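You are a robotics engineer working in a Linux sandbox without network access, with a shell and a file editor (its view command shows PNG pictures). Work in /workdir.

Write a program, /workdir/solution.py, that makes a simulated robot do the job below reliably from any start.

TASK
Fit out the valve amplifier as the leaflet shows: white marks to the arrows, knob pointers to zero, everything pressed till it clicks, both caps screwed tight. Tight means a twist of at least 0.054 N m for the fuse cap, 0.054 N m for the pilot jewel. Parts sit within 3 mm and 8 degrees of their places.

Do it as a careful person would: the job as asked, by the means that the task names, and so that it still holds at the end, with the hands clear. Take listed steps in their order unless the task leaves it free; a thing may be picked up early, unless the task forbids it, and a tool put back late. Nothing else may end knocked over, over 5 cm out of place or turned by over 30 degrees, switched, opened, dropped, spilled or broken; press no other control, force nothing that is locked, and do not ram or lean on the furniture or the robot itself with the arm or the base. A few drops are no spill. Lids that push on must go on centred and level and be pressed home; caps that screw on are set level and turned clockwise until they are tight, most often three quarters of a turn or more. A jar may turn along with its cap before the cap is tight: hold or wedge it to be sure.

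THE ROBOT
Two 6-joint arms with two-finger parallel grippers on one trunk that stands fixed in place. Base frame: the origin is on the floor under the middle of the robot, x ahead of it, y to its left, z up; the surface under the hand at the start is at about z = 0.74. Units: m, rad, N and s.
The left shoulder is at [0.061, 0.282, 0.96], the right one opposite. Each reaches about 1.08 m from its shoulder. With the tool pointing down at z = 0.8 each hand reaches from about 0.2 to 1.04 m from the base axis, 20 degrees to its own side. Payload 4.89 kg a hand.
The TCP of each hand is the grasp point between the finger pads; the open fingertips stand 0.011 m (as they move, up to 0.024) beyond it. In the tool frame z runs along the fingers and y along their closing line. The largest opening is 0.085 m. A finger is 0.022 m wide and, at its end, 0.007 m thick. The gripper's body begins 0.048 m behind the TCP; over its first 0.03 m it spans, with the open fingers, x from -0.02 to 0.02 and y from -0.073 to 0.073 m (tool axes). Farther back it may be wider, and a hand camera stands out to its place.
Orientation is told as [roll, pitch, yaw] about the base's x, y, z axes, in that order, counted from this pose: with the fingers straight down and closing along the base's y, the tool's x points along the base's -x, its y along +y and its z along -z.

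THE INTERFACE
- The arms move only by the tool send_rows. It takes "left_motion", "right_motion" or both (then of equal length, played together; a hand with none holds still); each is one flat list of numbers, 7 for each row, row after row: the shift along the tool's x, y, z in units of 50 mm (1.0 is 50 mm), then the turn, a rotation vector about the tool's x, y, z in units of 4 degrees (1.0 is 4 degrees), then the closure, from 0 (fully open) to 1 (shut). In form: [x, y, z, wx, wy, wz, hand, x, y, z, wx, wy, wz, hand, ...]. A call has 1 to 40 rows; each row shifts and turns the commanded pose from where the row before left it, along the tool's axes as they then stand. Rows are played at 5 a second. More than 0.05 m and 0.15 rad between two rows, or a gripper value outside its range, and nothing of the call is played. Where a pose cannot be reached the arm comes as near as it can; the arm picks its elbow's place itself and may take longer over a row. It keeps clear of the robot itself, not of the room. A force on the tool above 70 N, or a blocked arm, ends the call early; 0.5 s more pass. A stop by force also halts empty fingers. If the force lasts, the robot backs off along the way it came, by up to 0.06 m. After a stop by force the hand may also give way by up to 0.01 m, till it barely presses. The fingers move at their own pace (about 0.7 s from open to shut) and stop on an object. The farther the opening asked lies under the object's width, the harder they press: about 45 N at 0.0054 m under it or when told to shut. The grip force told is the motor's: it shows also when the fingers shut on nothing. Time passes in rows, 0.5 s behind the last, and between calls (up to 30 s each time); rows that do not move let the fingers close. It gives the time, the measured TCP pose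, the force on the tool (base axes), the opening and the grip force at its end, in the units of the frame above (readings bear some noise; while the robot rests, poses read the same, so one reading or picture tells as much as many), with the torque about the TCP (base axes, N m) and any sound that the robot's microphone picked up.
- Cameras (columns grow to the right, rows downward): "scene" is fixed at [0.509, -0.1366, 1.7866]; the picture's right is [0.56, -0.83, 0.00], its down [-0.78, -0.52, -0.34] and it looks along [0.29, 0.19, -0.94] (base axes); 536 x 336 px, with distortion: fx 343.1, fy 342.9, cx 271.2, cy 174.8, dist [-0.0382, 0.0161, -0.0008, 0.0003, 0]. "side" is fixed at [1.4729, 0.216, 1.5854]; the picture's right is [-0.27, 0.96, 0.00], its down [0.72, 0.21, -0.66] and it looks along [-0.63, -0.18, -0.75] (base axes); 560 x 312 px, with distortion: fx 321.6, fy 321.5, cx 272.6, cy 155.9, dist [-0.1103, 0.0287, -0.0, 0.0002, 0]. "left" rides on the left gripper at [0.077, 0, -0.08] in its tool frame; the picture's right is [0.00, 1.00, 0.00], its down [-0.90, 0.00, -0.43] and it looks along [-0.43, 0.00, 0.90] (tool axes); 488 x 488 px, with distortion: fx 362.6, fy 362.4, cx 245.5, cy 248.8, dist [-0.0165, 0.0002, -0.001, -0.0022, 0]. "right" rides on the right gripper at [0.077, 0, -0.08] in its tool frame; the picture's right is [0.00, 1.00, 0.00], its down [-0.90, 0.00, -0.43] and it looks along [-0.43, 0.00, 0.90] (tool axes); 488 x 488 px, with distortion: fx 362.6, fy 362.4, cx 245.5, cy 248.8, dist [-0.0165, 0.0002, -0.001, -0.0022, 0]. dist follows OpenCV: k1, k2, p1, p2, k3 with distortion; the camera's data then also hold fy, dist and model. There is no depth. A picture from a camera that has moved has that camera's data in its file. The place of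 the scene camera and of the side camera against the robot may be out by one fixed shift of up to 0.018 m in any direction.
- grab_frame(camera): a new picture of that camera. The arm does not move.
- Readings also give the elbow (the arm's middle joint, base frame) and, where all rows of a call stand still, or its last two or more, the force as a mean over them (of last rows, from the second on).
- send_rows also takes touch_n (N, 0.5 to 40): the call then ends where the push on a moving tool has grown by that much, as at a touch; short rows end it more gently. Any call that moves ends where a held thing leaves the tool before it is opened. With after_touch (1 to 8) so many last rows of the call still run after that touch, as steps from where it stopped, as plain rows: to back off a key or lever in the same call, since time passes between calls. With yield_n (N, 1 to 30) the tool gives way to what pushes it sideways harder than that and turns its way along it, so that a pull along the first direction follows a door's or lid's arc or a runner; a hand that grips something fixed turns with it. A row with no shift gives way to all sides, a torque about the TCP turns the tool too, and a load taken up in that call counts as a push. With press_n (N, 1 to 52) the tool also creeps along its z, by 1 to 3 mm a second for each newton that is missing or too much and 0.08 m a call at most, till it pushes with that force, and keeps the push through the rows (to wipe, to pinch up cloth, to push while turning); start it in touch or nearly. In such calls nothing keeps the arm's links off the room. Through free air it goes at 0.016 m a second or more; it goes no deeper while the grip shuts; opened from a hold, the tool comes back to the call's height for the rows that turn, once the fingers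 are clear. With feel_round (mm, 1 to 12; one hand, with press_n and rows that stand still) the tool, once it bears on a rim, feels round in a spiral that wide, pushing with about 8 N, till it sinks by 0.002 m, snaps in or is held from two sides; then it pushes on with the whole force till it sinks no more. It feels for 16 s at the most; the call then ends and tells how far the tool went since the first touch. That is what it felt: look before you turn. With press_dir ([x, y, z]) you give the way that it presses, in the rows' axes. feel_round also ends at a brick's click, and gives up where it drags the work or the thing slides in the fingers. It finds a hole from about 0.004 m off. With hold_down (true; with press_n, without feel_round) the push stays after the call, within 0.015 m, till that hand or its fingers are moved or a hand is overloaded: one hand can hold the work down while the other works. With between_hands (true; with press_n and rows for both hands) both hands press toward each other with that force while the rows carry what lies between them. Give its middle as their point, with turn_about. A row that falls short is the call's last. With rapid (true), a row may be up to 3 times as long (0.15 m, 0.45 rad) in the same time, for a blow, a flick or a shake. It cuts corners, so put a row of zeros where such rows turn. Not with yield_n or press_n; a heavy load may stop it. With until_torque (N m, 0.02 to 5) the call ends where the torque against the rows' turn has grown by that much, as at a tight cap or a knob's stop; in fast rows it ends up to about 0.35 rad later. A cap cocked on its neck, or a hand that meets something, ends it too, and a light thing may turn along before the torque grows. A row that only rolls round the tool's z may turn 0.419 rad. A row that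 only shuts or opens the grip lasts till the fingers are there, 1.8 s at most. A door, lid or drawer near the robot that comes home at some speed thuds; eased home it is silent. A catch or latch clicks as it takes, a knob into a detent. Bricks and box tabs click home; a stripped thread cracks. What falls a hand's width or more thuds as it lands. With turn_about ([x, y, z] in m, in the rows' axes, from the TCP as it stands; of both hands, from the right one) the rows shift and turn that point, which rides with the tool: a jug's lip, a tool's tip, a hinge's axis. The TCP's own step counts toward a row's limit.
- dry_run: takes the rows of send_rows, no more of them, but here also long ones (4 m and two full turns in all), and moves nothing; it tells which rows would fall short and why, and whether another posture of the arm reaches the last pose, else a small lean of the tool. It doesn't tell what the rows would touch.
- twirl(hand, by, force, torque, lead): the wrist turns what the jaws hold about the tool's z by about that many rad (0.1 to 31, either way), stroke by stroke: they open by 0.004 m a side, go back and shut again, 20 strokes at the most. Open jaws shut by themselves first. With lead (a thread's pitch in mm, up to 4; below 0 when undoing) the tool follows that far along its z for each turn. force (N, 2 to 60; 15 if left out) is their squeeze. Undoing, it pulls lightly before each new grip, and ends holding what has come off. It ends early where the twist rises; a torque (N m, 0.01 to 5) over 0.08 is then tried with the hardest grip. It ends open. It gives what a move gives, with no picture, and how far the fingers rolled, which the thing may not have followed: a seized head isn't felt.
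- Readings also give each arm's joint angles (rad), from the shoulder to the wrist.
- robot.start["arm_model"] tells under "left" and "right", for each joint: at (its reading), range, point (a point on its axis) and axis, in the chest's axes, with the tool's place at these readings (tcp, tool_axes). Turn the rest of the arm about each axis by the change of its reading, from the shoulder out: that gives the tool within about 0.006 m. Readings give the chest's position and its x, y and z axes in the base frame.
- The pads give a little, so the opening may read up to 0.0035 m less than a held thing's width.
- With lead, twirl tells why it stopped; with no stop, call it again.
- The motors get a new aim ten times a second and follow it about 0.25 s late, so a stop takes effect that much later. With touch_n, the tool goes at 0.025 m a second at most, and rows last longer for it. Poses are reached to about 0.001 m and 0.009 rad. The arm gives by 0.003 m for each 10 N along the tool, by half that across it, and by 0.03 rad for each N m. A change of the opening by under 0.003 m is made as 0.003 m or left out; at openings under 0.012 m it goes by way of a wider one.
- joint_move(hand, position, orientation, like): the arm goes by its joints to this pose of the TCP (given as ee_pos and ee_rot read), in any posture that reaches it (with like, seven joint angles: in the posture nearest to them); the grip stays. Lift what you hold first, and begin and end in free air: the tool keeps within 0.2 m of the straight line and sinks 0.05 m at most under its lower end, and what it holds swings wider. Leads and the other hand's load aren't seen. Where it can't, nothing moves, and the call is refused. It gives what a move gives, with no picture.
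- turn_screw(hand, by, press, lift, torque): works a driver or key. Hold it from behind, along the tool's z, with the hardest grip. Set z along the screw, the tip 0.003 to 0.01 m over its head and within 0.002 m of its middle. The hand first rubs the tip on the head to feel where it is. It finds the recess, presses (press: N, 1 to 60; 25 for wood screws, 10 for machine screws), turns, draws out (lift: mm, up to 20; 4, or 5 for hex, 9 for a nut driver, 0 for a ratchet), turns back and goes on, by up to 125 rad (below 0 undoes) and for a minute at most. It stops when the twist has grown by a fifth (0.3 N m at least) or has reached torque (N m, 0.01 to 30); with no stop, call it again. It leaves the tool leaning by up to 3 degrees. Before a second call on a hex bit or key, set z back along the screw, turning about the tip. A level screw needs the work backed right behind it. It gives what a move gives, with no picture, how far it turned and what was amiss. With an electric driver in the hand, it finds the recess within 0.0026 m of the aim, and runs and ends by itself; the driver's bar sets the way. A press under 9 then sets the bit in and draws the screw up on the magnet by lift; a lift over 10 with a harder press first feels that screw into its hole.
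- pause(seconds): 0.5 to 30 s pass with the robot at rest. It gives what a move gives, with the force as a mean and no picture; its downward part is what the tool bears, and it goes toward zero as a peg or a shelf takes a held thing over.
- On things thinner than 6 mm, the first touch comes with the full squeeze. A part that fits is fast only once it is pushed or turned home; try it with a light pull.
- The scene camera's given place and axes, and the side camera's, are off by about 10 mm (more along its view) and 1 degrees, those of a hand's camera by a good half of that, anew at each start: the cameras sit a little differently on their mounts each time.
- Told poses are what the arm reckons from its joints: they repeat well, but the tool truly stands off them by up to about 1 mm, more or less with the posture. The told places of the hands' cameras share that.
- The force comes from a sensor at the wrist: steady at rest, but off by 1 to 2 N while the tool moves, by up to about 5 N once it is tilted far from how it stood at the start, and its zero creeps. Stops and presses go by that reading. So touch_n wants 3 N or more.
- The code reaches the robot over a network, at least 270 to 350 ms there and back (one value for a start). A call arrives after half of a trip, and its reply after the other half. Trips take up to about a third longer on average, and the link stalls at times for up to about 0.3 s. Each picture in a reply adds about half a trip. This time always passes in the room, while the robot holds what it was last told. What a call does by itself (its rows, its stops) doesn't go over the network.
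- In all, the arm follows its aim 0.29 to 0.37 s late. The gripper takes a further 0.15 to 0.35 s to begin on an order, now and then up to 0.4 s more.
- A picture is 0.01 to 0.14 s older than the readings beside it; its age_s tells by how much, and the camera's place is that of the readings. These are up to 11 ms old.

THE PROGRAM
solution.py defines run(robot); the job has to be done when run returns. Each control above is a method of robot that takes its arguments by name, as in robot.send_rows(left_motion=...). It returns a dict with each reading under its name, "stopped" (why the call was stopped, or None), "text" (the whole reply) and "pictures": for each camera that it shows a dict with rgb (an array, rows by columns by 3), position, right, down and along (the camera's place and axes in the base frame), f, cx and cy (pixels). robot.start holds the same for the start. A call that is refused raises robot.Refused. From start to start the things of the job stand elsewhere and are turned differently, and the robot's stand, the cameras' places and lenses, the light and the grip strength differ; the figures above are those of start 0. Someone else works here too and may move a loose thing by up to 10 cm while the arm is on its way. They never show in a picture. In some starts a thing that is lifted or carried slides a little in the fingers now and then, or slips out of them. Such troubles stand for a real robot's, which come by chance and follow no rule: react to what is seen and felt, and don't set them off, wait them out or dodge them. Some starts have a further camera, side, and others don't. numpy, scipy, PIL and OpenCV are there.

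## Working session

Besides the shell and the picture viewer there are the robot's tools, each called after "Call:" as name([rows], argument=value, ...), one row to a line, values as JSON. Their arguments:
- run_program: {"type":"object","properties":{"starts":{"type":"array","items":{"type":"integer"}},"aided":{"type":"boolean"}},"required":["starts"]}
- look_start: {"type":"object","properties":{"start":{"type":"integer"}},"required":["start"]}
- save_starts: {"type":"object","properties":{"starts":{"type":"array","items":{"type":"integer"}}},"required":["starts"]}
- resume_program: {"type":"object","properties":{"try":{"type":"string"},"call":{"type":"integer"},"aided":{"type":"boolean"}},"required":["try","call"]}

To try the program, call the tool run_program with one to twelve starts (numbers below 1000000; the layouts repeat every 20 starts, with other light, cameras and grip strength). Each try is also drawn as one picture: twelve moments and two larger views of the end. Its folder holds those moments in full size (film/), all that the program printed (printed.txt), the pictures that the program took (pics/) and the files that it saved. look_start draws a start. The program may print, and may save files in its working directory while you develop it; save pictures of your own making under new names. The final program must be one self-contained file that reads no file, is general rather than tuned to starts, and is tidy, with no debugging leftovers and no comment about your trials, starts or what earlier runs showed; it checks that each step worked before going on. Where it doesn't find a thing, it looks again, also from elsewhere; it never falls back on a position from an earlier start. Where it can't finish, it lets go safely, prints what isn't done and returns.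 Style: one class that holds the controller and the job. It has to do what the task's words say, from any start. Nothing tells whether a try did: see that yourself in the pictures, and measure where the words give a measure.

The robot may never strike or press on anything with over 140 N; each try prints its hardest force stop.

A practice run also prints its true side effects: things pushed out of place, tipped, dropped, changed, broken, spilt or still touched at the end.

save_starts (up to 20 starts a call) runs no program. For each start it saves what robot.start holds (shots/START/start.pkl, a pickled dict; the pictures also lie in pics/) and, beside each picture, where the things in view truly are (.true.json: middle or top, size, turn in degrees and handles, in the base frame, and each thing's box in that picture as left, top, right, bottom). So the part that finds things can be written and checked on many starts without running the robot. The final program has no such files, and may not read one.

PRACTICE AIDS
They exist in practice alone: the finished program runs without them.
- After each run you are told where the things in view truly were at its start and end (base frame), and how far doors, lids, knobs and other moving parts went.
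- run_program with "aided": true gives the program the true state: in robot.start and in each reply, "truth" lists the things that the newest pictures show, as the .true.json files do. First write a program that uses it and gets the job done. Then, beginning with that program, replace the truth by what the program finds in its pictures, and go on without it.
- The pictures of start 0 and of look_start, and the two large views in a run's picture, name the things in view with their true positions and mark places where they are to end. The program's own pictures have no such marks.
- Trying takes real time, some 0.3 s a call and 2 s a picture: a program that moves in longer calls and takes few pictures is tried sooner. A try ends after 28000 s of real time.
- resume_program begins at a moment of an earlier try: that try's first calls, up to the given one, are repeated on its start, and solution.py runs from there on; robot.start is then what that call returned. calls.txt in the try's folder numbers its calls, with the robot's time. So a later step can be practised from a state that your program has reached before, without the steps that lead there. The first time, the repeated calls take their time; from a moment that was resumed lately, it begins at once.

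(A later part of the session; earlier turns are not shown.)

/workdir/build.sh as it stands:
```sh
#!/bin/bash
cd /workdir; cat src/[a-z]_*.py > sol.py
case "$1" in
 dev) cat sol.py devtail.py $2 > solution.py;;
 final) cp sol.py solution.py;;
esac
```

```bash
cd /workdir && cat src/e_main.py
```

```text
class Fitter:
    """Works one hand at a time. A step that goes wrong raises RuntimeError and is tried afresh."""

    def __init__(self, robot):
        self.robot = robot
        self.reply = robot.start
        self.arms = robot.start["arm_model"]
        self.chest = 1000 * np.array(robot.start["chest position"]), np.array(robot.start["chest axes"])
        self.hand = None
        self.aim = None
        self.opening = FULL_OPENING
        self.clicked = False
        self.sight = {}       # for each hand: the amplifier's pose, the camera's seat and its colour gains
        self.loose, self.fitted = [], []
        self.stands = []      # the parts as they stood at first
        self.racks = []
        self.earlier = []     # views of the table before the work, without the parts
        self.held = None      # the part in the hand, in the tool frame
        self.home = None      # the same part where it was taken from
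        self.trail = None     # where the part that was last handled should be
        self.fumbles = 0      # grips that have failed in a row
        self.random = np.random.default_rng(0)

    # ------------------------------------------------------------ readings and plain moves

    def reading(self, name):
        return np.array(self.reply[f"{self.hand}_{name}"])

    def pose(self):
        axes = Rotation.from_euler("xyz", self.reading("ee_rot")).as_matrix() @ FINGERS_DOWN
        return 1000 * self.reading("ee_pos"), axes

    def width(self):
        return 1000 * float(self.reading("width"))

    def note(self, reply):
        """Take in the robot's reply."""
        before = self.held and middle_of(self.in_hand())
        self.reply = reply
        heard = [line for line in reply["text"].splitlines() if line.startswith("heard")]
        self.clicked |= any(sound in line for line in heard for sound in ("snap", "click"))
        if self.held and self.width() < self.held.width - 2:
            lost, self.held, self.aim = self.in_hand(), None, self.pose()
            back = before - middle_of(lost)
            self.trail = middle_of(lost) + unit(back) * min(np.linalg.norm(back) / 2, 100)
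            raise RuntimeError(f"the {lost.kind} slipped out of the fingers")

    def play(self, rows, **options):
        closure = float(np.clip(1 - self.opening / FULL_OPENING, 0, 1))
        motion = [float(value) for row in rows for value in (*row, closure)]
        self.note(self.robot.send_rows(**{f"{self.hand}_motion": motion}, **options))
        return self.reply["stopped"]

    def slide(self, position, axes=None, pace=45.0, turn_pace=8.0, **options):
        """Move in a straight line; tells why the robot stopped short, if it did."""
        start, start_axes = self.aim
        axes = start_axes if axes is None else axes
        first, last = attitude(start_axes), attitude(axes)
        angle = np.hypot(*(last - first)[:2]) + abs(last - first)[2]
        count = int(max(np.linalg.norm(position - start) / pace, angle / turn_pace)) + 1
        way = turning(first, last, np.linspace(0, 1, count + 1))
        step = (position - start) / count
        rows = [np.r_[step @ now / ROW_SHIFT, Rotation.from_matrix(now.T @ then).as_rotvec(degrees=True) / ROW_TURN]
                for now, then in zip(way, way[1:])]
        self.aim = position, axes
        for done in range(0, count, ROWS_PER_CALL):
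            stopped = self.play(rows[done:done + ROWS_PER_CALL], **options)
            if stopped or "out of reach" in self.reply["text"]:
                self.aim = self.pose()
                return stopped or "out of reach"
        return None

    def move(self, position, axes=None, **options):
        """Move through free air, and make up for what the commanded pose has drifted."""
        axes = self.aim[1] if axes is None else axes
        for _ in range(2):
            stopped = self.slide(position, axes, **options)
            if stopped:
                raise RuntimeError(f"the {self.hand} hand was stopped: {stopped}")
            got, got_axes = self.pose()
            if np.linalg.norm(got - position) < 1.0 and angle_between(got_axes, axes) < 0.6:
                return
            self.aim = got, got_axes

    def rise(self, height):
        self.move(self.aim[0] + height * UP, pace=15)

    def set_opening(self, opening):
        self.opening = opening
        self.play([np.zeros(6)])

    def press(self, force, rows=8, **options):
        """Push straight down, whatever the tool's lean."""
        down = [float(value) for value in -UP @ self.aim[1]]
        self.play([np.zeros(6)] * rows, press_n=force, press_dir=down, **options)
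        self.aim = self.pose()

    # ------------------------------------------------------------ finding the way

    @property
    def chassis(self):
        return self.sight[self.hand].chassis

    @property
    def board(self):
        return self.chassis[2] - PANEL_HEIGHT

    def reaches(self, position, axes):
        """Whether the arm gets the tool there, with its wrist clear of the room."""
        origin, chest = self.chest
        wrist = wrist_places(self.arms[self.hand], chest @ (position - origin), chest @ axes)
        if wrist is None:
            return False
        return self.hand not in self.sight or self.gap(np.c_[origin + wrist @ chest, (WRIST_RADIUS,) * 2]) > 0

    def reaches_all(self, poses, lift):
        """Whether the arm gets to each of these poses, and that far above it."""
        return all(self.reaches(position + height * UP, axes) for position, axes in poses for height in (0, lift))

    def blocks(self, points):
        """For each point and each fixed block: how far beside it and how far above it the point lies."""
        boxes = [(-2000, 2000, -2000, 2000, -PANEL_HEIGHT - BOARD_THICKNESS), (*BOARD, -PANEL_HEIGHT), (*CHASSIS, 0),
                 (*LEAFLET, 200), *self.racks, *[(*box, TRANSFORMER_TOP) for box in TRANSFORMERS]]
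        x, y, z = np.moveaxis((points[..., None, :3] - self.chassis[:3]) @ turn(UP, self.chassis[3]), -1, 0)
        (x0, x1, y0, y1, top), (px, py, radius, height) = zip(*boxes), zip(*POSTS)
        beside = outside(np.maximum(x0 - x, x - x1), np.maximum(y0 - y, y - y1)), np.hypot(x - px, y - py) - radius
        return np.concatenate(beside, -1), z - (top + height)

    def gap(self, balls, without=None):
        """The least room between these balls (in the last two axes) and all that stands on the table."""
        room = outside(*self.blocks(balls)).min(-1)
        for part in self.loose + self.fitted:
            if part is not without:
                room = np.minimum(room, distance_to(part, balls[..., :3]))
        return (room - balls[..., 3]).min(-1)

    def balls(self, position, axes, width=None):
        """The hand at this pose as balls: with this opening, or else as it is now, with what it holds."""
        balls = hand_balls(width or max(self.width(), self.opening))
        if self.held and not width:
            balls = np.vstack([balls, part_balls(self.held)])
        return placed(balls, position, axes)

    def travel(self, goal, goal_axes):
        """Go there by the shortest way that is in reach and keeps clear: straight, or up, across and down."""
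        lifts = np.arange(0, 120, 3)
        if lift := lifts[np.argmax(self.gap(self.balls(self.aim[0] + np.outer(lifts, UP), self.aim[1])) > 0)]:
            self.rise(lift)
        start, start_axes = self.aim
        ways = [[start, start, goal, goal]]
        for height in max(start[2], goal[2]) + np.arange(0, 200, 15):
            for limit in (max(start[0], goal[0]) - back for back in (0, 40, 80, 130)):
                ways.append([start, *(np.array([min(end[0], limit), end[1], height]) for end in (start, goal)), goal])
        first, last = attitude(start_axes), attitude(goal_axes)
        ends = [(end, self.gap(self.balls(end, axes))) for end, axes in ((start, start_axes), (goal, goal_axes))]
        best = None
        for way in sorted(ways, key=lambda way: np.linalg.norm(np.diff(way, axis=0), axis=1).sum()):
            lengths = np.linalg.norm(np.diff(way, axis=0), axis=1) / 15 + (0, np.linalg.norm(last - first) / 10, 0)
            stages = np.concatenate([leg + np.linspace(0, 1, 2 + int(length)) for leg, length in enumerate(lengths)])
            places = np.column_stack([np.interp(stages, range(4), track) for track in np.transpose(way)])
            turns = np.array(turning(first, last, (stages - 1).clip(0, 1)))
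            wanted = np.min([room - 1 + 0.2 * np.linalg.norm(places - end, axis=1) for end, room in ends], 0)
            lack = (np.minimum(wanted, 14) - self.gap(self.balls(places, turns))).max()
            tests = np.searchsorted(stages, (1, 2, 1.33, 1.67))
            if (not best or lack < best[0] - 2) and all(map(self.reaches, places[tests], turns[tests])):
                best = lack, way
                if lack <= 0:
                    break
        if not best or best[0] > 10:
            raise RuntimeError(f"the {self.hand} hand has no clear way to {goal.round()}")
        for corner, axes in zip(best[1][1:], (start_axes, goal_axes, goal_axes)):
            if np.linalg.norm(corner - self.aim[0]) > 0.1 or not np.allclose(axes, self.aim[1], atol=0.002):
                self.move(corner, axes)

    def within_reach(self, position, yaw):
        """That pose with the fingers down if the hand reaches it, else one further back and leant forward."""
        for back in range(0, 400, 15):
            pose = position - (back, 0, 0), tool_axes(yaw, min(back / 3, 30))
            if self.reaches(*pose):
                return pose
        raise RuntimeError(f"the {self.hand} hand cannot get near {position.round()}")

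    def park(self):
        rest = np.array([600, 400 * HANDS[self.hand], TABLE + 280]), tool_axes()
        (self.travel if self.hand in self.sight else self.move)(*rest)

    def use(self, hand):
        if hand != self.hand:
            if self.hand:
                self.park()
            self.hand = hand
            self.aim, self.opening = self.pose(), self.width()

    # ------------------------------------------------------------ looking

    def look(self):
        picture = self.robot.grab_frame(camera=self.hand)["pictures"][self.hand]
        sight = self.sight.get(self.hand)
        view = remounted(make_view(picture, sight.gain), sight.mount) if sight else make_view(picture)
        hide_fingers(view, *self.pose(), self.width())
        return view

    def rough_chassis(self):
        """Guesses at the amplifier's pose: from the fixed cameras, then from the hand's, high over the table."""
        level, yaws = TABLE + 58, np.arange(-90, 91, 6.0)
        for camera in ("scene", "side"):
            if camera in self.robot.start["pictures"]:
                view = make_view(self.robot.grab_frame(camera=camera)["pictures"][camera])
                yield match_chassis(view, (780, 0, level), 260, yaws)[1]
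        for y in (0, 150, -150):
            self.move(*self.within_reach(np.array([740, y, TABLE + 350]), 0))
            yield match_chassis(self.look(), (800, y, level), 160, yaws)[1]

    def find_amplifier(self):
        """Find the amplifier, and from its sockets and dials how this hand's camera sits."""
        side = HANDS[self.hand]
        for rough in self.rough_chassis():
            self.move(*self.within_reach(on_panel(rough, (-70, 20 * side, 230)), 0))
            views = [self.look()]
            score, chassis = match_chassis(views[0], rough[:3], 70, rough[3] + np.arange(-8, 9, 2.0))
            if score < 0.35:
                continue
            for x, y, yaw, lean in CALIBRATION_POSES:
                pose = on_panel(chassis, (x, y * side, 122 - lean * 0.7)), tool_axes(yaw * side, lean)
                if self.reaches(*pose):
                    self.move(*pose)
                    views.append(self.look())
            chassis, mount, agreeing = calibrate(views, chassis)
            if agreeing >= 6 * max(len(views), 4):
                gain = white_balance([remounted(view, mount) for view in views], chassis)
                self.sight[self.hand] = Record(chassis=chassis, mount=mount, gain=gain)
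                return
        raise RuntimeError("the amplifier was not found")

    def follow_amplifier(self):
        """See whether the board has been pushed; if so, all that stands on it has gone along."""
        views = self.look_round(on_panel(self.chassis, (-40, 0, 0)), 260)
        chassis, _, agreeing = calibrate(views, self.chassis)
        yaw = chassis[3] - self.chassis[3]
        rotation = turn(UP, yaw)
        shift = (chassis[:3] - rotation @ self.chassis[:3]) * (1, 1, 0)
        if agreeing >= 12 and np.linalg.norm((chassis - self.chassis) * (1, 1, 0, 3)) > 2:
            for sight in self.sight.values():
                sight.chassis = np.r_[rotation @ sight.chassis[:3] + shift, sight.chassis[3] + yaw]
            for parts in (self.loose, self.fitted, self.stands):
                parts[:] = [carried(part, rotation, shift) for part in parts]

    def area(self, x, y):
        return on_panel(self.sight["right"].chassis, (x, y, 30 - PANEL_HEIGHT))

    def survey(self):
        """Look over this hand's half of the table; gives what may be parts that stand there."""
        middle, side = (self.area(x, y * HANDS[self.hand]) for x, y in AREAS)
        self.earlier += self.look_round(middle, 300)
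        views, leads = self.look_round(side, 300), []
        self.earlier += views
        for kind, way in HANDLING.items():
            guess = Record(kind=kind, foot=np.r_[side[:2], self.board + way.level], axis=UP, sunk=way.sunk, mark=None)
            count = 16 if way.sunk else 3 + sum(step[0] == kind for step in STEPS)
            leads += [self.with_mark(part, views) for part in search_part([guess], views, (210, 140), count)]
        return leads

    def take_stock(self, leads):
        """Note the parts and their racks; a doubtful lead gets a closer look first."""
        for part in sorted(leads, key=lambda part: -part.score):
            if part.score > 0.07 and part.kind in self.missing() \
                    and self.gap(np.array([(*(part.foot + 20 * UP), 0)])) > 0.7 * extent(part.kind)[2]:
                if part.score < 0.2:
                    self.use(self.hand_for(part.foot))
                    views = self.look_round(middle_of(part), 180)
                    part = self.with_mark(fit_part(part, views, 1.5 * np.eye(3)), views) if views else part
                if part.score > 0.17:
                    self.loose.append(part)
                    self.stands.append(moved(part))
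        for stand in self.stands:
            for view in self.earlier:
                hide_part(view, stand)
            way = HANDLING[stand.kind]
            x, y, _ = (stand.foot - self.chassis[:3]) @ turn(UP, self.chassis[3])
            if half := 22 if way.level else 14 if way.sunk else 0:
                self.racks.append((x - half, x + half, y - 35, y + 35, way.level + way.sunk - PANEL_HEIGHT))
< truncated lines 284-505 >
...ot - part.foot) > 3 * slack:
            self.forget(part)
            raise RuntimeError(f"the {part.kind} is no longer where it was")
        return moved(fit, mark=part.mark if fit.mark is None else fit.mark)

    def approach(self, position):
        """Go there unless the hand bears on something first; tells how far short it has stayed."""
        free = self.reading("wrist_force")
        for _ in range(10 if self.slide(position, pace=10, touch_n=6) else 0):
            rest = position - self.aim[0]
            if np.linalg.norm(rest) > 1 and np.linalg.norm(self.reading("wrist_force") - free) < 4:
                self.slide(self.aim[0] + 1.5 * unit(rest))
        return np.linalg.norm(position - self.pose()[0])

    def take(self, part, plan):
        """Grip a part as planned and lift it, with a look from over it and one with the fingers round it."""
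        top = max(part.foot[2], part.foot[2] + extent(part.kind)[1] * part.axis[2])
        above = max(top + 32 - plan.position[2], 35) * way_out(plan.axes)
        self.set_opening(plan.opening)
        self.travel(plan.position + above, plan.axes)
        seen = self.check(part, 2.5)
        position = plan.position + seen.foot - part.foot
        vars(part).update(foot=seen.foot, mark=seen.mark)
        self.move(position + above)
        self.fumbles += 1
        if self.approach(position) > 3.5:
            self.forget(part)
            raise RuntimeError(f"the fingers met something on their way to the {part.kind}")
        self.check(part, 1.5)
        self.forget(part)
        self.set_opening(0)
        if not -4 < self.width() - plan.width < 7:
            raise RuntimeError(f"the fingers did not close on the {part.kind}")
        position, axes = self.pose()
        self.home, self.fumbles = moved(part, tool=axes), 0
        self.held = moved(carried(part, axes.T, -position @ axes), sunk=-99, width=self.width())
        self.held.foot[1] = 0
        self.rise(25)

    def plan_pushing(self, part):
        """A stroke of the shut fingers that starts just behind the part and takes it into the open."""
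        (_, high, radius), count, shut = extent(part.kind), 12000, hand_balls(0)
        low, top = (-180, -120, 0, 8, -12, -radius), (180, 120, 40, 35, 12, 0)
        askew, yaw, lean, back, aside, level = self.random.uniform(low, top, (count, 6)).T
        askew *= self.random.choice((1, 0.1), count)
        ways, axes = heading(bearing(part.axis) + self.random.choice((0, 180), count) + askew), tool_axes(yaw, lean)
        along = abs(ways @ part.axis).clip(0, 1)
        back += along * high / 2 + np.sqrt(1 - along ** 2) * radius
        tips = middle_of(part) - back[:, None] * ways + aside[:, None] * np.cross(UP, ways) + np.outer(level, UP)
        strokes = Record(position=tips - FINGERTIP * axes[..., 2], axes=axes, way=ways,
                         cost=0.1 * lean + 0.5 * abs(aside) + 8 * ways[:, 0])

        def hand_at(forward, height):
            return placed(shut, strokes.position + forward * strokes.way + height * UP, strokes.axes)

        start, over, touch, through = ((distance_to(part, balls[..., :3]) - balls[..., 3]).min(1)
                                       for balls in map(hand_at, (0, 0, 12, 22), (0, 15, 0, 0)))
        strokes.cost += 3 * through.clip(-6)
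        strokes = pick(strokes, (start > 2.5) & (over > 2.5) & (touch < 0) & (through < -1.5))
        path = map(hand_at, (0, 0, 0, 12, 25, 38, 50, 50), (40, 20, 0, 0, 0, 0, 0, 25))
        clear = np.min([self.gap(balls, part) for balls in path], 0)
        lift = 3 + 0.7 * radius
        for ahead in (15, 40, 70):
            shifts = np.pad(ahead * strokes.way + lift * UP, ((0, 0), (0, 1)))
            room = self.gap((part_balls(part) + shifts[:, None])[:, :, None], part).clip(None, lift) / lift
            strokes.cost -= 25 * room.mean(1) + 25 * room.min(1).clip(None, 0)
        for k in np.argsort(strokes.cost - 6 * clear.clip(None, 4)):
            stroke = pick(strokes, k)
            if clear[k] > 0.5 and self.reaches_all([(stroke.position, stroke.axes)], 50):
                return stroke
        raise RuntimeError(f"the {part.kind} lies where the hand can't get at it")

    def push_free(self, part):
        """Push a part that can't be gripped into the open; gives its likely pose."""
        self.fumbles = 0
        stroke = self.plan_pushing(part)
        self.set_opening(0)
        self.travel(stroke.position + 40 * UP, stroke.axes)
        self.forget(part)
        self.approach(stroke.position)
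        start = self.aim[0]
        self.slide(start + 50 * stroke.way, pace=4, touch_n=8)
        self.slide(self.aim[0] - 4 * stroke.way)
        part = moved(part, foot=part.foot + self.aim[0] - start - 3 * stroke.way)
        self.rise(40)
        return part

    def inspect(self):
        """See how the part sits in the fingers; it counts as slid or tilted only where that fits clearly better."""
        position, axes = self.pose()
        views = [self.look()]
        part = self.in_hand()
        sight = unit(middle_of(part) - views[0].origin)
        sideways, across = axes[:, 1], np.cross(axes[:, 1], sight)
        (_, high, radius), steepest = extent(part.kind), way_out(axes)
        starts = [moved(part, foot=part.foot - drop * steepest) for drop in np.arange(0, min(high / 3, 2 * radius), 6)]
        slid = [fit_part(start, views, [2 * steepest, 0.7 * across, 0.3 * sideways]) for start in starts]
        fits = [fit_part(part, views, [0.4 * across, 0.3 * sideways]), max(slid, key=lambda fit: fit.score)]
        if MARKS.get(part.kind) is STRIPE:
            tilted = fit_part(part, views, [2 * across, 1.5 * sideways, 1.5 * sight], 3 * crosswise(part.axis))
            if np.linalg.norm(swing(part.axis, tilted.axis)) > 3:
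                fits.append(tilted)
        fit = self.with_mark(reduce(lambda plain, bold: bold if bold.score > 1.3 * plain.score else plain, fits), views)
        if fit.score > 0.05:
            if fit.mark is None or part.mark is not None and fit.mark @ part.mark < 0.87:
                fit.mark = part.mark   # a part can't spin far between the fingers
            self.held = carried(fit, axes.T, -position @ axes)

    def release(self):
        """Take the push off, open the fingers and draw them up over the part; gives the part as it was left."""
        self.press(1, rows=4)
        part, self.held = self.in_hand(), None
        self.trail = middle_of(part)
        self.set_opening(part.width + 8)
        self.rise(max(part.foot[2] + extent(part.kind)[1] * part.axis[2] + 32 - self.aim[0][2], 30))
        return part

    # ------------------------------------------------------------ fitting a part

    def hover(self, place):
        """Bring the held part over its place, with room for it to have slid, and look until it hangs true."""
        lifts = np.arange(place.sunk + 7, 120)
        column = np.array([[(*(place.foot + lift * UP), 0)] for lift in lifts])
        lift = lifts[np.argmax(self.gap(column) > 6)] - extent(place.kind)[0] + 10
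        over = moved(place, foot=place.foot + lift * UP)
        self.travel(*self.holding_at(over))
        for _ in range(3):
            self.inspect()
            position, axes = self.holding_at(over)
            change = np.linalg.norm(position - self.aim[0]) + angle_between(axes, self.aim[1]) / 2
            self.move(position, axes)
            if change < 2.5:
                break

    def height_over(self, place):
        return self.in_hand().foot[2] - place.foot[2]

    def lower(self, place):
        """Lower the held part until it touches."""
        self.slide(self.aim[0] - (self.height_over(place) + 3) * UP, pace=2.5, touch_n=3)

    def set_down(self, place):
        """Put the held part by, feeling for the hole if it rests on the rim; gives the part as it was left."""
        for _ in range(3):
            self.hover(place)
            self.lower(place)
            if self.height_over(place) > 4 and place.axis[2] > 0.995:
                self.press(6, feel_round=4)
                self.lower(place)
            if self.height_over(place) < 4 or place.axis[2] < 0.995:
                break
            self.rise(15)
        return moved(self.release(), sunk=place.sunk)

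    def insert(self, seat):
        """Press the held part home: till it clicks or, the fuse, down to the holder's floor."""
        kind = seat.kind

        def home():
            return self.clicked or kind == "fuse" and self.height_over(seat) < 2.5

        for reach in (3, 3, 4, 4):
            self.hover(seat)
            self.clicked = False
            self.lower(seat)
            if self.height_over(seat) > 4.5:
                self.press(HANDLING[kind].push, feel_round=reach)
            for more in (0, 4, 7):
                if not home() and self.height_over(seat) < 9:
                    self.press(HANDLING[kind].push + more)
            if home():
                self.release()
                return
            self.press(1, rows=4)
            self.rise(15)
        raise RuntimeError(f"the {kind} would not go home")

    def screw_on(self, seat):
        """Set the held cap on its thread and turn it until it is tight."""
        for _ in range(4):
            self.hover(seat)
            self.lower(seat)
            self.press(HANDLING[seat.kind].push, feel_round=2)
            if self.height_over(seat) < 6.5:
                break
            self.rise(15)
        else:
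            raise RuntimeError(f"the {seat.kind} would not sit on its thread")
        self.press(3, rows=4)
        self.held, middle = None, self.aim[0]
        for _ in range(24):
            stroke = np.radians(attitude(self.aim[1])[2] - self.chassis[3] + STROKE)
            self.note(self.robot.twirl(hand=self.hand, by=float(stroke), force=15, torque=0.07, lead=1.5))
            self.aim, self.opening = self.pose(), self.width()
            back = np.r_[middle[:2], self.aim[0][2]], tool_axes(self.chassis[3] + STROKE)
            if self.reply["stopped"] and self.tighten(*back):
                self.rise(35)
                return
            self.move(*back)
        raise RuntimeError(f"the {seat.kind} would not tighten")

    def twist(self):
        """The mean torque on the hand about the vertical, in N m."""
        self.note(self.robot.pause(seconds=1))
        return self.reading("torque")[2]

    def tighten(self, position, axes):
        """Turn the cap between the fingers on, a little at a time; tells whether it bore the twist."""
        self.move(position, axes)
        free, opening = self.twist(), self.opening
        self.set_opening(0)
        for _ in range(20):
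            self.slide(self.aim[0], turn(UP, -4) @ self.aim[1], turn_pace=1)
            if tight := self.twist() - free > 2 * TIGHT:
                break
        self.set_opening(opening)
        return tight

    def confirm(self, seat):
        """See that the part stands in its seat with its mark the right way; if not, it counts as loose."""
        views = [self.look()]
        part = self.with_mark(fit_part(seat, views, np.diag([0.7, 0.7, 0.3]), crosswise(UP)), views)
        if part.score < 0.05:
            raise RuntimeError(f"the {seat.kind} is not in its seat")
        if part.mark is not None and abs(wrap(bearing(part.mark) - bearing(seat.mark))) > 4.5:
            self.loose.append(part)
            raise RuntimeError(f"the mark of the {seat.kind} points the wrong way")
        return part

    def fit(self, kind, place, height):
        """One step of the leaflet. A part that lies awkwardly is first put by in a handier way, or pushed free."""
        def seat():
            mark = heading(self.chassis[3] + (ZERO if "knob" in kind else ARROW)) if kind in MARKS else None
            return Record(kind=kind, foot=on_panel(self.chassis, (*place, height)), axis=UP, sunk=0, mark=mark)

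        for moves in range(6):
            part = self.find(seat())
            self.use(self.hand_for(middle_of(part)))
            if plan := self.plan_fitting(part, seat()):
                self.take(part, plan)
                (self.screw_on if kind in CAPS else self.insert)(plan.place)
                self.fitted.append(self.confirm(seat()))
                return
            if self.fumbles < 2 or abs(part.axis[2]) > 0.7:
                plan = self.plan_moving(part, seat(), moves)
                if not plan and abs(part.foot[1] - self.chassis[1]) < 250:
                    self.use("left" if self.hand == "right" else "right")
                    plan = self.plan_moving(part, seat(), moves)
            if plan:
                self.take(part, plan)
                part = self.examine(self.set_down(plan.place), seat())
            else:
                self.use(self.hand_for(middle_of(part)))
                part = self.examine(self.push_free(part), seat())
            if part.score > 0.17:
                self.loose.append(part)
        raise RuntimeError(f"no grip on the {kind} would do")

    def let_go(self):
        """Put back what is held or, if that fails or it is slipping, lower it where it is; then draw the hand clear."""
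        self.aim = self.pose()
        try:
            if self.held:
                self.set_down(moved(self.home, mark=None))
        except RuntimeError as setback:
            print(f"Setback: {setback}.")
        if self.held or self.width() > 3 and self.reading("finger_force") > 5:
            self.slide(self.aim[0] - 200 * UP, pace=4, touch_n=4)
        if self.held:
            self.release()
        self.set_opening(max(self.opening, self.width() + 8))
        self.slide(self.aim[0] + 40 * UP, pace=15)

    def persist(self, step):
        """Do a step, and try it afresh after each setback."""
        for setbacks in range(12):
            try:
                if setbacks:
                    self.let_go()
                    self.follow_amplifier()
                return self.fit(*step)
            except RuntimeError as setback:
                print(f"Setback: {setback}.")
        raise RuntimeError("too many setbacks")

    def work(self):
        try:
            for hand in HANDS:
                self.use(hand)
            leads = []
            for hand in ("right", "left"):
                self.use(hand)
                self.find_amplifier()
                leads += self.survey()
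            self.take_stock(leads)
            self.trail = self.chassis[:3]
            for step in STEPS:
                self.persist(step)
            print("The amplifier is fitted out.")
        except Exception as reason:
            print(f"Stopped: {reason}. Not fitted:", ", ".join(step[0] for step in STEPS[len(self.fitted):]))
        for action in (self.let_go, self.park):
            try:
                action()
            except (RuntimeError, self.robot.Refused) as reason:
                print(f"The hand could not be drawn clear: {reason}.")


def run(robot):
    Fitter(robot).work()
```

```bash
cd /workdir && sed -n 282,507p src/e_main.py
```

```text
            if half := 22 if way.level else 14 if way.sunk else 0:
                self.racks.append((x - half, x + half, y - 35, y + 35, way.level + way.sunk - PANEL_HEIGHT))

    def with_mark(self, part, views):
        return moved(part, mark=read_mark(part, views) if part.kind in MARKS else None)

    def missing(self):
        """The kinds of which not all parts are accounted for."""
        return list(Counter(step[0] for step in STEPS) - Counter(part.kind for part in self.loose + self.fitted))

    def forget(self, part):
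        self.loose = [other for other in self.loose if other is not part]
        self.trail = middle_of(part)

    def look_round(self, point, distance):
        """Views of the point from all sides that the hand can get to."""
        views = []
        for yaw, leans in ((0, (25, 35)), *[(yaw, (0, 15, 30)) for yaw in (60, 120, 0, -60, -120)]):
            poses = [(point - axes @ (CAMERA_AT + (distance + further) * CAMERA_LOOKS), axes)
                     for lean in leans for axes in [turn([0, 1, 0], -lean) @ tool_axes(yaw)] for further in (0, 40, 80)]
            for pose in poses:
                if self.gap(self.balls(*pose, FULL_OPENING)) > 15 and self.reaches(*pose):
                    self.travel(*pose)
                    if self.opening < FULL_OPENING:
                        self.set_opening(FULL_OPENING)
                    views.append(self.look())
                    break
        return views

    def hide_known(self, views, seat):
        """Strike the known parts out of the views; those that have gone from their places are forgotten."""
        for part in self.loose + self.fitted:
            facing = [view for view in views if sample(view.free, project(view, middle_of(part)[None]))[0] > 0.5]
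            fit = fit_part(part, facing, np.eye(3)) if len(facing) > 2 else None
            if fit and fit.score < 0.09 and not part.sunk and any(part is other for other in self.loose):
                self.loose = [other for other in self.loose if other is not part]
            elif np.linalg.norm((part.foot - seat.foot)[:2]) > 10:
                for view in views:
                    hide_part(view, fit if fit and fit.score > 0.09 else part)

    def locate(self, kind, views, point, reach, count):
        """The likeliest poses of a part that may lie any way within `reach` of the point."""
        _, high, radius = extent(kind)
        spreads = np.array([(1, 1, 1), (1, 1, 1), (1, 1, 0.1), (1, 1, 0.1), (0.05, 0.05, 1)])
        axes = unit(self.random.normal(size=(count, 3)) * spreads[np.arange(count) % len(spreads)])
        middles = point + np.multiply(reach, self.random.uniform(-1, 1, (count, 3)))
        for batch in np.array_split(middles, 40):
            beside, above = self.blocks(batch)
            batch[:, 2] -= np.where(beside < 0, above, np.inf).min(1)
        resting = abs(axes[:, 2]) * high / 2 + np.hypot(*axes.T[:2]) * radius
        middles[:, 2] += resting + self.random.uniform(-14, 18, count)

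        def possible(poses):
            room = self.gap(np.c_[poses[:, :3], np.zeros(len(poses))][:, None])
            return (room > 0.6 * radius - 3) & (room < high / 2 + 15)

        return search_fallen(kind, np.hstack([middles, axes]), views, possible)

    def examine(self, part, seat):
        """A close look at a part from all sides: its best pose, upright if that fits about as well."""
        views = self.look_round(middle_of(part), 200)
        if len(views) < 2:
            return moved(part, score=0)
        self.hide_known(views, seat)
        fits = [fit_freely(part, views), *self.locate(part.kind, views, middle_of(part), 30, 60000)]
        best = max(fits, key=lambda fit: fit.score)
        if abs(best.axis[2]) > 0.85:
            half = extent(part.kind)[1] / 2
            straight = [fit_part(moved(best, foot=middle_of(best) - half * axis, axis=axis), views, 2 * np.eye(3))
                        for axis in (UP, -UP)]
            best = max(zip((1, 1.2, 1.12), [best] + straight), key=lambda pair: pair[0] * pair[1].score)[1]
        if part.kind == "fuse" and best.axis @ (-1, 0, 3) < 0:   # its ends are alike: the handier one is its top
            best = moved(best, foot=2 * middle_of(best) - best.foot, axis=-best.axis)
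        return self.with_mark(best, views)

    def search(self, point, seat):
        """Look round the point for all missing parts, however they lie."""
        self.use(self.hand_for(point))
        views = self.look_round(point, 300)
        self.hide_known(views, seat)
        compared = [view for view in views if discount(view, self.earlier)]
        views, enough = (compared, 0.14) if len(compared) > 1 else (views, 0.22)
        for view in views if len(compared) < 2 else ():
            hide(view, on_panel(self.chassis, list(product(CHASSIS[:2], CHASSIS[2:], (0, -PANEL_HEIGHT)))))
        for kind in self.missing() if len(views) > 1 else ():
            leads = self.locate(kind, views, point, (240, 150, 0), 500000)
            leads += [fit_part(moved(place, kind=kind), views, np.diag([1, 1, 3]))
                      for place in self.stands + [seat] if place.kind == kind]
            leads, found = sorted(leads, key=lambda lead: -lead.score), []
            for lead in leads:
                new = all(np.linalg.norm(middle_of(lead) - middle_of(other)) > 25 for other in found + self.loose)
                if new and lead.score > 0.7 * enough and len(found) < 3 and all(other.score < 0.2 for other in found):
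                    part = self.examine(lead, seat)
                    found.append(moved(part, score=np.sqrt(part.score * fit_freely(part, views, 0.5).score)))
            best = max(found, key=lambda part: part.score, default=None)
            if best and best.score > enough:
                self.loose.append(best)
                for view in views:
                    hide_part(view, best)

    def find(self, seat):
        """The nearest loose part for this seat. Missing parts are sought first, from where one was last."""
        if self.trail is not None:
            for areas in (AREAS, FURTHER_AREAS):
                points = [self.area(x, y * side) for x, y in areas for side in (1, -1)]
                for point in sorted(points, key=lambda point: np.linalg.norm(point - self.trail)):
                    if self.missing():
                        self.search(point, seat)
            self.trail = None
        parts = [part for part in self.loose if part.kind == seat.kind]
        if not parts:
            raise LookupError(f"no {seat.kind} was found")
        return min(parts, key=lambda part: np.linalg.norm(part.foot - seat.foot))

    def hand_for(self, place):
        return "left" if place[1] > self.chassis[1] else "right"

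    # ------------------------------------------------------------ taking a part

    def in_hand(self):
        position, axes = self.pose()
        return carried(self.held, axes, position)

    def holding_at(self, place):
        """The tool's pose that has the held part like `place`, its mark included."""
        rotation = turn(swing(place.tool @ self.held.axis, place.axis), 1) @ place.tool
        if self.held.mark is not None and place.mark is not None:
            rotation = turn(UP, bearing(place.mark) - bearing(rotation @ self.held.mark)) @ rotation
        return place.foot - rotation @ self.held.foot, rotation

    def plan_fitting(self, part, seat):
        """A grip on an upright part with which it can go straight into its seat, or None."""
        way = HANDLING[part.kind]
        if part.axis[2] < 0.995 or (part.mark is None) != (seat.mark is None):
            return None
        change = 0 if part.mark is None else wrap(bearing(seat.mark) - bearing(part.mark))
        options = []
        for lean in way.lean + np.array([0, 5, 10, 20]):
            for yaw in np.arange(-130, 131, 10):
                end_yaw = 0 if part.mark is None else wrap(yaw + change)
                ends = [(part.foot + way.grip * UP, tool_axes(yaw, lean)),
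                        (seat.foot + way.grip * UP, tool_axes(end_yaw, lean))]
                room = min(self.gap(self.balls(*ends[0], way.width + 14), part),
                           self.gap(self.balls(*ends[1], way.width + 8), part) + 3)
                if room > 0 and abs(end_yaw) <= 50:
                    options.append((2 * lean + abs(end_yaw) + 0.3 * abs(yaw) + 15 * max(2.5 - room, 0), ends))
        for _, ends in sorted(options, key=lambda option: option[0]):
            if self.reaches_all(ends, 55):
                return Record(position=ends[0][0], axes=ends[0][1], width=way.width, opening=way.width + 14,
                              place=moved(seat, tool=ends[1][1]))
        return None

    def resting_places(self, part):
        """Where the part could be put by: the nearest free places to stand it, and the nearest to lay it."""
        way, (_, high, radius) = HANDLING[part.kind], extent(part.kind)
        spots = [on_panel(self.chassis, (-155, y, -PANEL_HEIGHT)) for y in range(-350, 351, 50) if y]
        holes = [stand.foot for stand in self.stands
                 if HANDLING[stand.kind].level == way.level and (way.level or stand.kind == part.kind)]

        def free(places, room):
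            places = [place for place in places
                      if all(distance_to(other, place + 10 * UP) > room for other in self.loose if other is not part)]
            return sorted(places, key=lambda place: np.linalg.norm(place - part.foot))[:4]

        standing = free(holes, radius) if way.level or way.sunk else free(spots, 50)
        beside = [spot for spot in spots if not standing or self.hand_for(spot) == self.hand_for(standing[0])]
        lying = [(spot + radius * UP - high / 2 * axis, axis)
                 for spot in free(beside, 70)[:2] for axis in heading((125, -125))]
        return [(foot, UP) for foot in standing] + lying

    def free_grips(self, part):
        """Grips on the part for which the hand has room; the fingertips may just touch what it lies on."""
        batches = []
        for _ in range(150):
            grips = random_grips(part, 500, self.random)
            room = self.gap(placed(hand_balls(grips.opening), grips.position + 2 * UP, grips.axes))
            grips.cost -= 15 * room.clip(None, 3.5)
            batches.append(vars(pick(grips, room > 0)))
        return Record(**{name: np.concatenate([batch[name] for batch in batches]) for name in batches[0]})

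    def plan_moving(self, part, seat, moves):
        """A grip, and a place where it leaves the part handier for fitting; None if there are none.

        The more `moves` the part has had, the more it is worth to stand it up rather than lay it down.
        """
        grips, places, count = self.free_grips(part), np.array(self.resting_places(part)), 100000
        if not len(grips.cost) or not len(places):
            return None
        grips = pick(grips, self.random.integers(len(grips.cost), size=count))
        feet, axes = places[self.random.integers(len(places), size=count)].transpose(1, 0, 2)
        flat = axes[:, 2] < 0.5
        tip = self.random.choice((90, -90), count) * flat
        yaw = np.where(flat, wrap(bearing(axes.T) + 90 - tip), self.random.uniform(-140, 140, count))
        lean = wrap(bearing(-(part.axis @ grips.axes).T[::-2]) - tip)
        tools = tool_axes(yaw, lean)
        turns = tools @ grips.axes.transpose(0, 2, 1)
        positions = feet + np.einsum("nij,nj->ni", turns, grips.position - part.foot)
        distances = np.linalg.norm(feet - part.foot, axis=1)
        costs = grips.cost + (170 + 300 * moves) * flat + lean ** 2 / 80 + 0.1 * (abs(yaw) + distances)
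        if seat.mark is not None:
            hidden = UP if abs(part.axis[2]) < 0.7 else seat.mark
            marks = turns @ (-hidden if part.mark is None else part.mark)
            costs += 0.6 * np.where(flat, 0, abs(wrap(bearing(marks.T) - bearing(seat.mark))))
        order = np.flatnonzero(abs(lean) < 60)
        for batch in np.array_split(order[np.argsort(costs[order])], 150):
            room = self.gap(placed(hand_balls(grips.width[batch] + 8), positions[batch] + 2 * UP, tools[batch]), part)
            ranks = np.argsort(costs[batch] - 6 * room.clip(None, 6))
            for k in batch[ranks[room[ranks] > 0]][:8]:
                ends = (grips.position[k], grips.axes[k]), (positions[k], tools[k])
                way_in = grips.position[k] + np.outer(range(15, 120, 15), way_out(grips.axes[k]))
                clear = self.gap(placed(hand_balls(grips.opening[k]), way_in, grips.axes[k])).min() > 2
                if clear and self.reaches_all(ends, 60):
                    sunk = HANDLING[part.kind].sunk * (not flat[k])
                    place = moved(part, foot=feet[k], axis=axes[k], mark=None, sunk=sunk, tool=tools[k])
                    return moved(pick(grips, k), place=place)
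        return None

    def check(self, part, slack):
        """An upright part as the hand's camera now shows it; one view tells too little of a lying one."""
        if part.axis[2] < 0.995:
            return part
        views = [self.look()]
        fit = self.with_mark(fit_part(part, views, np.diag([slack, slack, 0.3])), views)
        if fit.score < 0.08 or np.linalg.norm(fit.foot - part.foot) > 3 * slack:
            self.forget(part)
            raise RuntimeError(f"the {part.kind} is no longer where it was")
```

```bash
cd /workdir && ./build.sh dev res611.py && cat devtail.py && cat sl.sh && awk 'length>120' sol.py && python unused.py
```

```text
# ======== development wrapper (not part of the final program)
import pickle as _pickle, time as _time, traceback as _tb, builtins as _bi
_LOG=open('log.txt','w')
def _log(*a): _bi.print(*a,file=_LOG); _LOG.flush()
def print(*a): _bi.print(*a); _log('PRINT',*a)
np.set_printoptions(precision=1,suppress=True,linewidth=250)
_REC=[]; _RECF=open('rec.pkl','wb')
class _Proxy:
    def __init__(s,r): s._r=r; s.start=r.start; s.Refused=r.Refused; s.n=0
    def __getattr__(s,name):
        def call(**k):
            assert s.n<(900 if "_ARMED" in globals() and "_NDROPS" not in globals() else 1500),'call cap'
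            r=getattr(s._r,name)(**k); s.n+=1; _pickle.dump((name,k,r),_RECF); _REC[:]=_REC[-2:]+[(name,k,r)]
            h=_F.hand
            if name=='grab_frame': _log(f'  {s.n} look {k["camera"]}'); return r
            opt={a:b for a,b in k.items() if 'motion' not in a and a not in('press_dir','hand')}
            txt=[l.replace('; the commanded pose is now the measured one','')[:110] for l in r['text'].split('\n') if not l.startswith(('left_','right_','chest','clock','left joints','right joints'))]
            if h+'_ee_pos' in r: _log(f"  {s.n} t={r['clock']:.0f} {h[0]} {name[:5]}{len(k.get(h+'_motion',[]))//7} {opt or ''} p={np.array(r[h+'_ee_pos'])*1000} r={np.degrees(r[h+'_ee_rot'])} F={np.array(r[h+'_wrist_force'])} Tz={r[h+'_torque'][2]} w={r[h+'_width']*1000:.1f} {txt or ''}")
            return r
        return call
def _d(p):
    if isinstance(p,Record) and hasattr(p,'kind'): return f"<{p.kind} {p.foot} ax{p.axis*100} m{'-' if p.mark is None else round(float(bearing(p.mark)),1)} s{getattr(p,'score',0):.2f}>"
    return '' if isinstance(p,(list,dict,Record)) else str(p).replace('\n','')
def _true(p):
    T=[r['truth'] for n,k,r in _REC[-3:] if n=='grab_frame' and 'truth' in r]
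    if not T: return ''
    lo,hi,_=extent(p.kind); c=p.foot+p.axis*(lo+hi)/2
    t=min(T[-1],key=lambda t:np.linalg.norm(np.array(t['centre'])*1000-c)+99*(p.kind.split()[-1][:4] not in t['name']),default=None)
    return f"TRUE {t['name'][:9]} d{np.array(t['centre'])*1000-c} mark {wrap(t['yaw']+(240 if 'knob' in p.kind else 270))} tilt {t['tilt']}" if t else ''
_cal=calibrate; _CAL=[0]
def calibrate(*a): _CAL[0]=_cal(*a); return _CAL[0]
def _wrap(name):
    f=getattr(Fitter,name)
    def g(self,*a,**k):
        t=_time.process_time()
        if name not in('inspect','check','travel','locate','plan_fitting'): _log(name.upper(),*map(_d,a))
        r=f(self,*a,**k)
        if name=='inspect': p=self.in_hand(); _log('INSPECT',_d(p),'tool',self.held.foot,_true(p))
        if name=='confirm': _log('CONFIRMED',_d(r),r.foot-a[0].foot,_true(r))
        if name in('check','examine'): _log(name.upper()+'ED',_d(r),_true(r))
        if name=='locate': [_log('   lead',_d(p),_true(p)) for p in r[:3]]
        if name=='follow_amplifier': _log('   chassis',self.chassis,_CAL[0][0],_CAL[0][2])
        if name=='search': _log('   missing',self.missing(),'last',*map(_d,self.loose[-1:]))
        if name.startswith('plan') and r and (name=='plan_moving'): _log('   plan',r.position,attitude(r.axes),'w%.0f'%r.width,_d(r.place),attitude(r.place.tool))
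        if name.startswith('plan') and not r: _log('   no plan')
        if name=='take_stock': [_log('   loose',_d(p)) for p in self.loose]
        if name=='find_amplifier': _log('   ',self.chassis.round(2).tolist(),self.sight[self.hand].mount,self.sight[self.hand].gain)
        if _time.process_time()-t>3 and name!='fit': _log(f'   ({name} cpu {_time.process_time()-t:.0f})')
        return r
    setattr(Fitter,name,g)
for _n in ('fit','take','inspect','check','survey','push_free','take_stock','find_amplifier','hover','release','let_go','travel','set_down','confirm','tighten','search','examine','locate','plan_moving','plan_fitting','follow_amplifier'):
    if hasattr(Fitter,_n): _wrap(_n)
def run(robot):
    global _F
    _pickle.dump(robot.start,_RECF); _F=Fitter(_Proxy(robot))
    try: _F.work()
    except Exception: _log(_tb.format_exc()); _bi.print(_tb.format_exc()[-600:])
    finally:
        import resource; _log('cpu',_time.process_time(),'MB',resource.getrusage(0).ru_maxrss//1000); _RECF.close()
#!/bin/bash
# short log
sed -E 's/stopped in row ([0-9]+) \((left|right) hand\): /STOP\1 /; s/the force on the tool changed by as much as was asked[^]]*/touch/; s/the (left|right) tool went since the first touch/went/; s/it sank and bears again, or is held from two sides/sank/; s/ +/ /g; s/\[ /[/g; s/send_//; s/press_n/pn/; s/feel_round/fr/; s/touch_n/tn/' | grep -v "^ [0-9]* look" | cut -c1-${1:-210}
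unused def __init__
no doc __init__
no doc play
no doc look
undefined set()
```

Call:
resume_program(try="runs/036_start611", call=320, aided=true)

```text
start 611: the program ran to its end; ended at 881 s after 120 calls; force stops 0; side effects: none; picture: runs/040_start611/film.png
truly, at the start (base frame, m): mains fuse middle [0.758, 0.335, 0.765], turned -90.0 degrees; rectifier valve middle [0.925, 0.405, 0.802], turned -75.0 degrees; power valve middle [0.925, 0.265, 0.802], turned -75.0 degrees; power valve middle [0.925, 0.335, 0.802], turned -89.0 degrees; can capacitor middle [0.84, 0.265, 0.787], turned -101.0 degrees; can capacitor middle [0.84, 0.405, 0.787], turned -112.0 degrees; input transformer middle [0.84, 0.335, 0.78], turned -96.0 degrees; preamp valve middle [0.925, -0.225, 0.791], turned -95.0 degrees; preamp valve middle [0.925, -0.295, 0.791], turned -113.0 degrees; preamp valve middle [0.925, -0.365, 0.791], turned -113.0 degrees; valve shield middle [0.84, -0.225, 0.791], turned -90.0 degrees; valve shield middle [0.84, -0.295, 0.791], turned -90.0 degrees; valve shield middle [0.84, -0.365, 0.791], turned -90.0 degrees; pilot bulb middle [0.758, 0.265, 0.763], turned -90.0 degrees; fuse cap middle [0.69, 0.37, 0.762], turned -90.0 degrees; pilot jewel middle [0.69, 0.3, 0.764], turned -90.0 degrees
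truly, at the end (base frame, m): mains fuse middle [0.758, 0.335, 0.765], turned -90.0 degrees; rectifier valve middle [0.918, 0.075, 0.849], turned -90.0 degrees; power valve middle [0.917, -0.05, 0.848], turned -90.0 degrees; power valve middle [0.917, 0.012, 0.849], turned -90.0 degrees; can capacitor middle [0.838, 0.11, 0.834], turned -90.0 degrees; can capacitor middle [0.837, 0.17, 0.834], turned -90.0 degrees; input transformer middle [0.837, -0.13, 0.827], turned -91.0 degrees; preamp valve middle [0.838, 0.05, 0.837], turned -89.0 degrees; preamp valve middle [0.837, -0.01, 0.837], turned -88.0 degrees; preamp valve middle [0.837, -0.07, 0.837], turned -87.0 degrees; valve shield middle [0.837, 0.05, 0.84], turned 49.0 degrees; valve shield middle [0.84, -0.295, 0.791], turned -90.0 degrees; valve shield middle [0.84, -0.365, 0.791], turned -90.0 degrees; pilot bulb middle [0.758, 0.265, 0.763], turned -90.0 degrees; fuse cap middle [0.69, 0.37, 0.762], turned -90.0 degrees; pilot jewel middle [0.69, 0.3, 0.764], turned -90.0 degrees
done
```

```bash
cd /workdir && grep -E "^(PRINT|PUSH_FREE|TAKE|EXAMINEED|CONFIRMED|SET_DOWN)" runs/040_start611/log.txt | ./sl.sh; grep -A12 "^PUSH_FREE" runs/040_start611/log.txt | ./sl.sh
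```

```text
EXAMINEED <shield [814.6 -183.5 768.8] ax[-100. 0.4 0.7] m- s0.39> TRUE valve shi d[-0.5 -0.7 -1.1] mark 0.0 tilt 90
EXAMINEED <cream knob [750.3 -228.9 750.1] ax[0. 0. 100.] m159.1 s0.39> TRUE valve shi d[20.7 44.9 7.4] mark -30.0 tilt 90
PUSH_FREE <shield [814.6 -183.5 768.8] ax[-100. 0.4 0.7] m- s0.42>
EXAMINEED <shield [775.6 -185. 768.3] ax[-99.9 4.5 0.9] m- s0.40> TRUE valve shi d[-0.6 -0.9 -1.7] mark -2.0 tilt 90
TAKE <shield [775.6 -185. 768.3] ax[-99.9 4.5 0.9] m- s0.40> 
SET_DOWN <shield [682. -179.4 749.2] ax[0. 0. 100.] m- s0.40>
EXAMINEED <shield [682. -180.8 749.1] ax[0. 0. 100.] m- s0.36> TRUE valve shi d[0. -1.2 -1.2] mark -41.0 tilt 0
TAKE <shield [682. -180.8 749.1] ax[0. 0. 100.] m- s0.36> 
CONFIRMED <shield [836.4 50.6 797.9] ax[0.4 -0.2 100. ] m- s0.48> [-0.7 0.1 -0.3] TRUE valve shi d[0.5 -0.5 -1. ] mark -41.0 tilt 0
PRINT done
PUSH_FREE <shield [814.6 -183.5 768.8] ax[-100. 0.4 0.7] m- s0.42>
 44 t=723 r 1 p=[599.9 -399.7 1020.1] r=[0.3 0. 0. ] F=[-0.8 -0.1 -1.1] Tz=0.01 w=0.0 
 45 t=726 r 11 p=[836.8 -189.4 827.7] r=[0.3 -15. 67.5] F=[-1.1 -0.3 -0.9] Tz=-0.03 w=0.0 
 46 t=728 r 1 p=[837.3 -190. 828.8] r=[-0.3 -15.6 67.6] F=[-1.8 -0.9 -0.9] Tz=-0.04 w=0.0 
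 47 t=730 r 5 {'tn': 6} p=[837.8 -189.6 789.3] r=[-0.3 -15.7 67.6] F=[-0.8 -0.5 -0.8] Tz=0.01 w=0.0 
 48 t=734 r 13 {'tn': 8} p=[787.7 -195.5 788.5] r=[-0.3 -15.7 67.6] F=[0.4 -0.3 -1. ] Tz=0.02 w=0.0 
 49 t=735 r 1 p=[791.6 -194.7 788.1] r=[-0.3 -15.6 67.6] F=[-0.9 -1. -1.5] Tz=0.0 w=0.0 
 50 t=736 r 3 p=[791.5 -195. 828.9] r=[-0.3 -15.6 67.6] F=[-0.4 -1.3 -2.2] Tz=0.01 w=0.0 
 (push_free cpu 5)
EXAMINE <shield [771.9 -188.5 768.8] ax[-100. 0.4 0.7] m- s0.42> <shield [837.1 50.5 798.2] ax[0. 0. 100.] m- s0.00>
 51 t=740 r 12 p=[677.4 -188.7 855.7] r=[0.4 -25.2 -0.1] F=[-0.7 0.1 -1.6] Tz=0.0 w=0.0 
 52 t=741 r 1 p=[678.9 -187.9 855.8] r=[-0.1 -24.9 0.2] F=[-0.9 0.6 -1.7] Tz=-0.05 w=0.0 
 53 t=743 r 1 p=[679. -187.9 855.8] r=[-0.2 -24.9 0.2] F=[-0.8 0.9 -1.7] Tz=-0.06 w=84.9 
```

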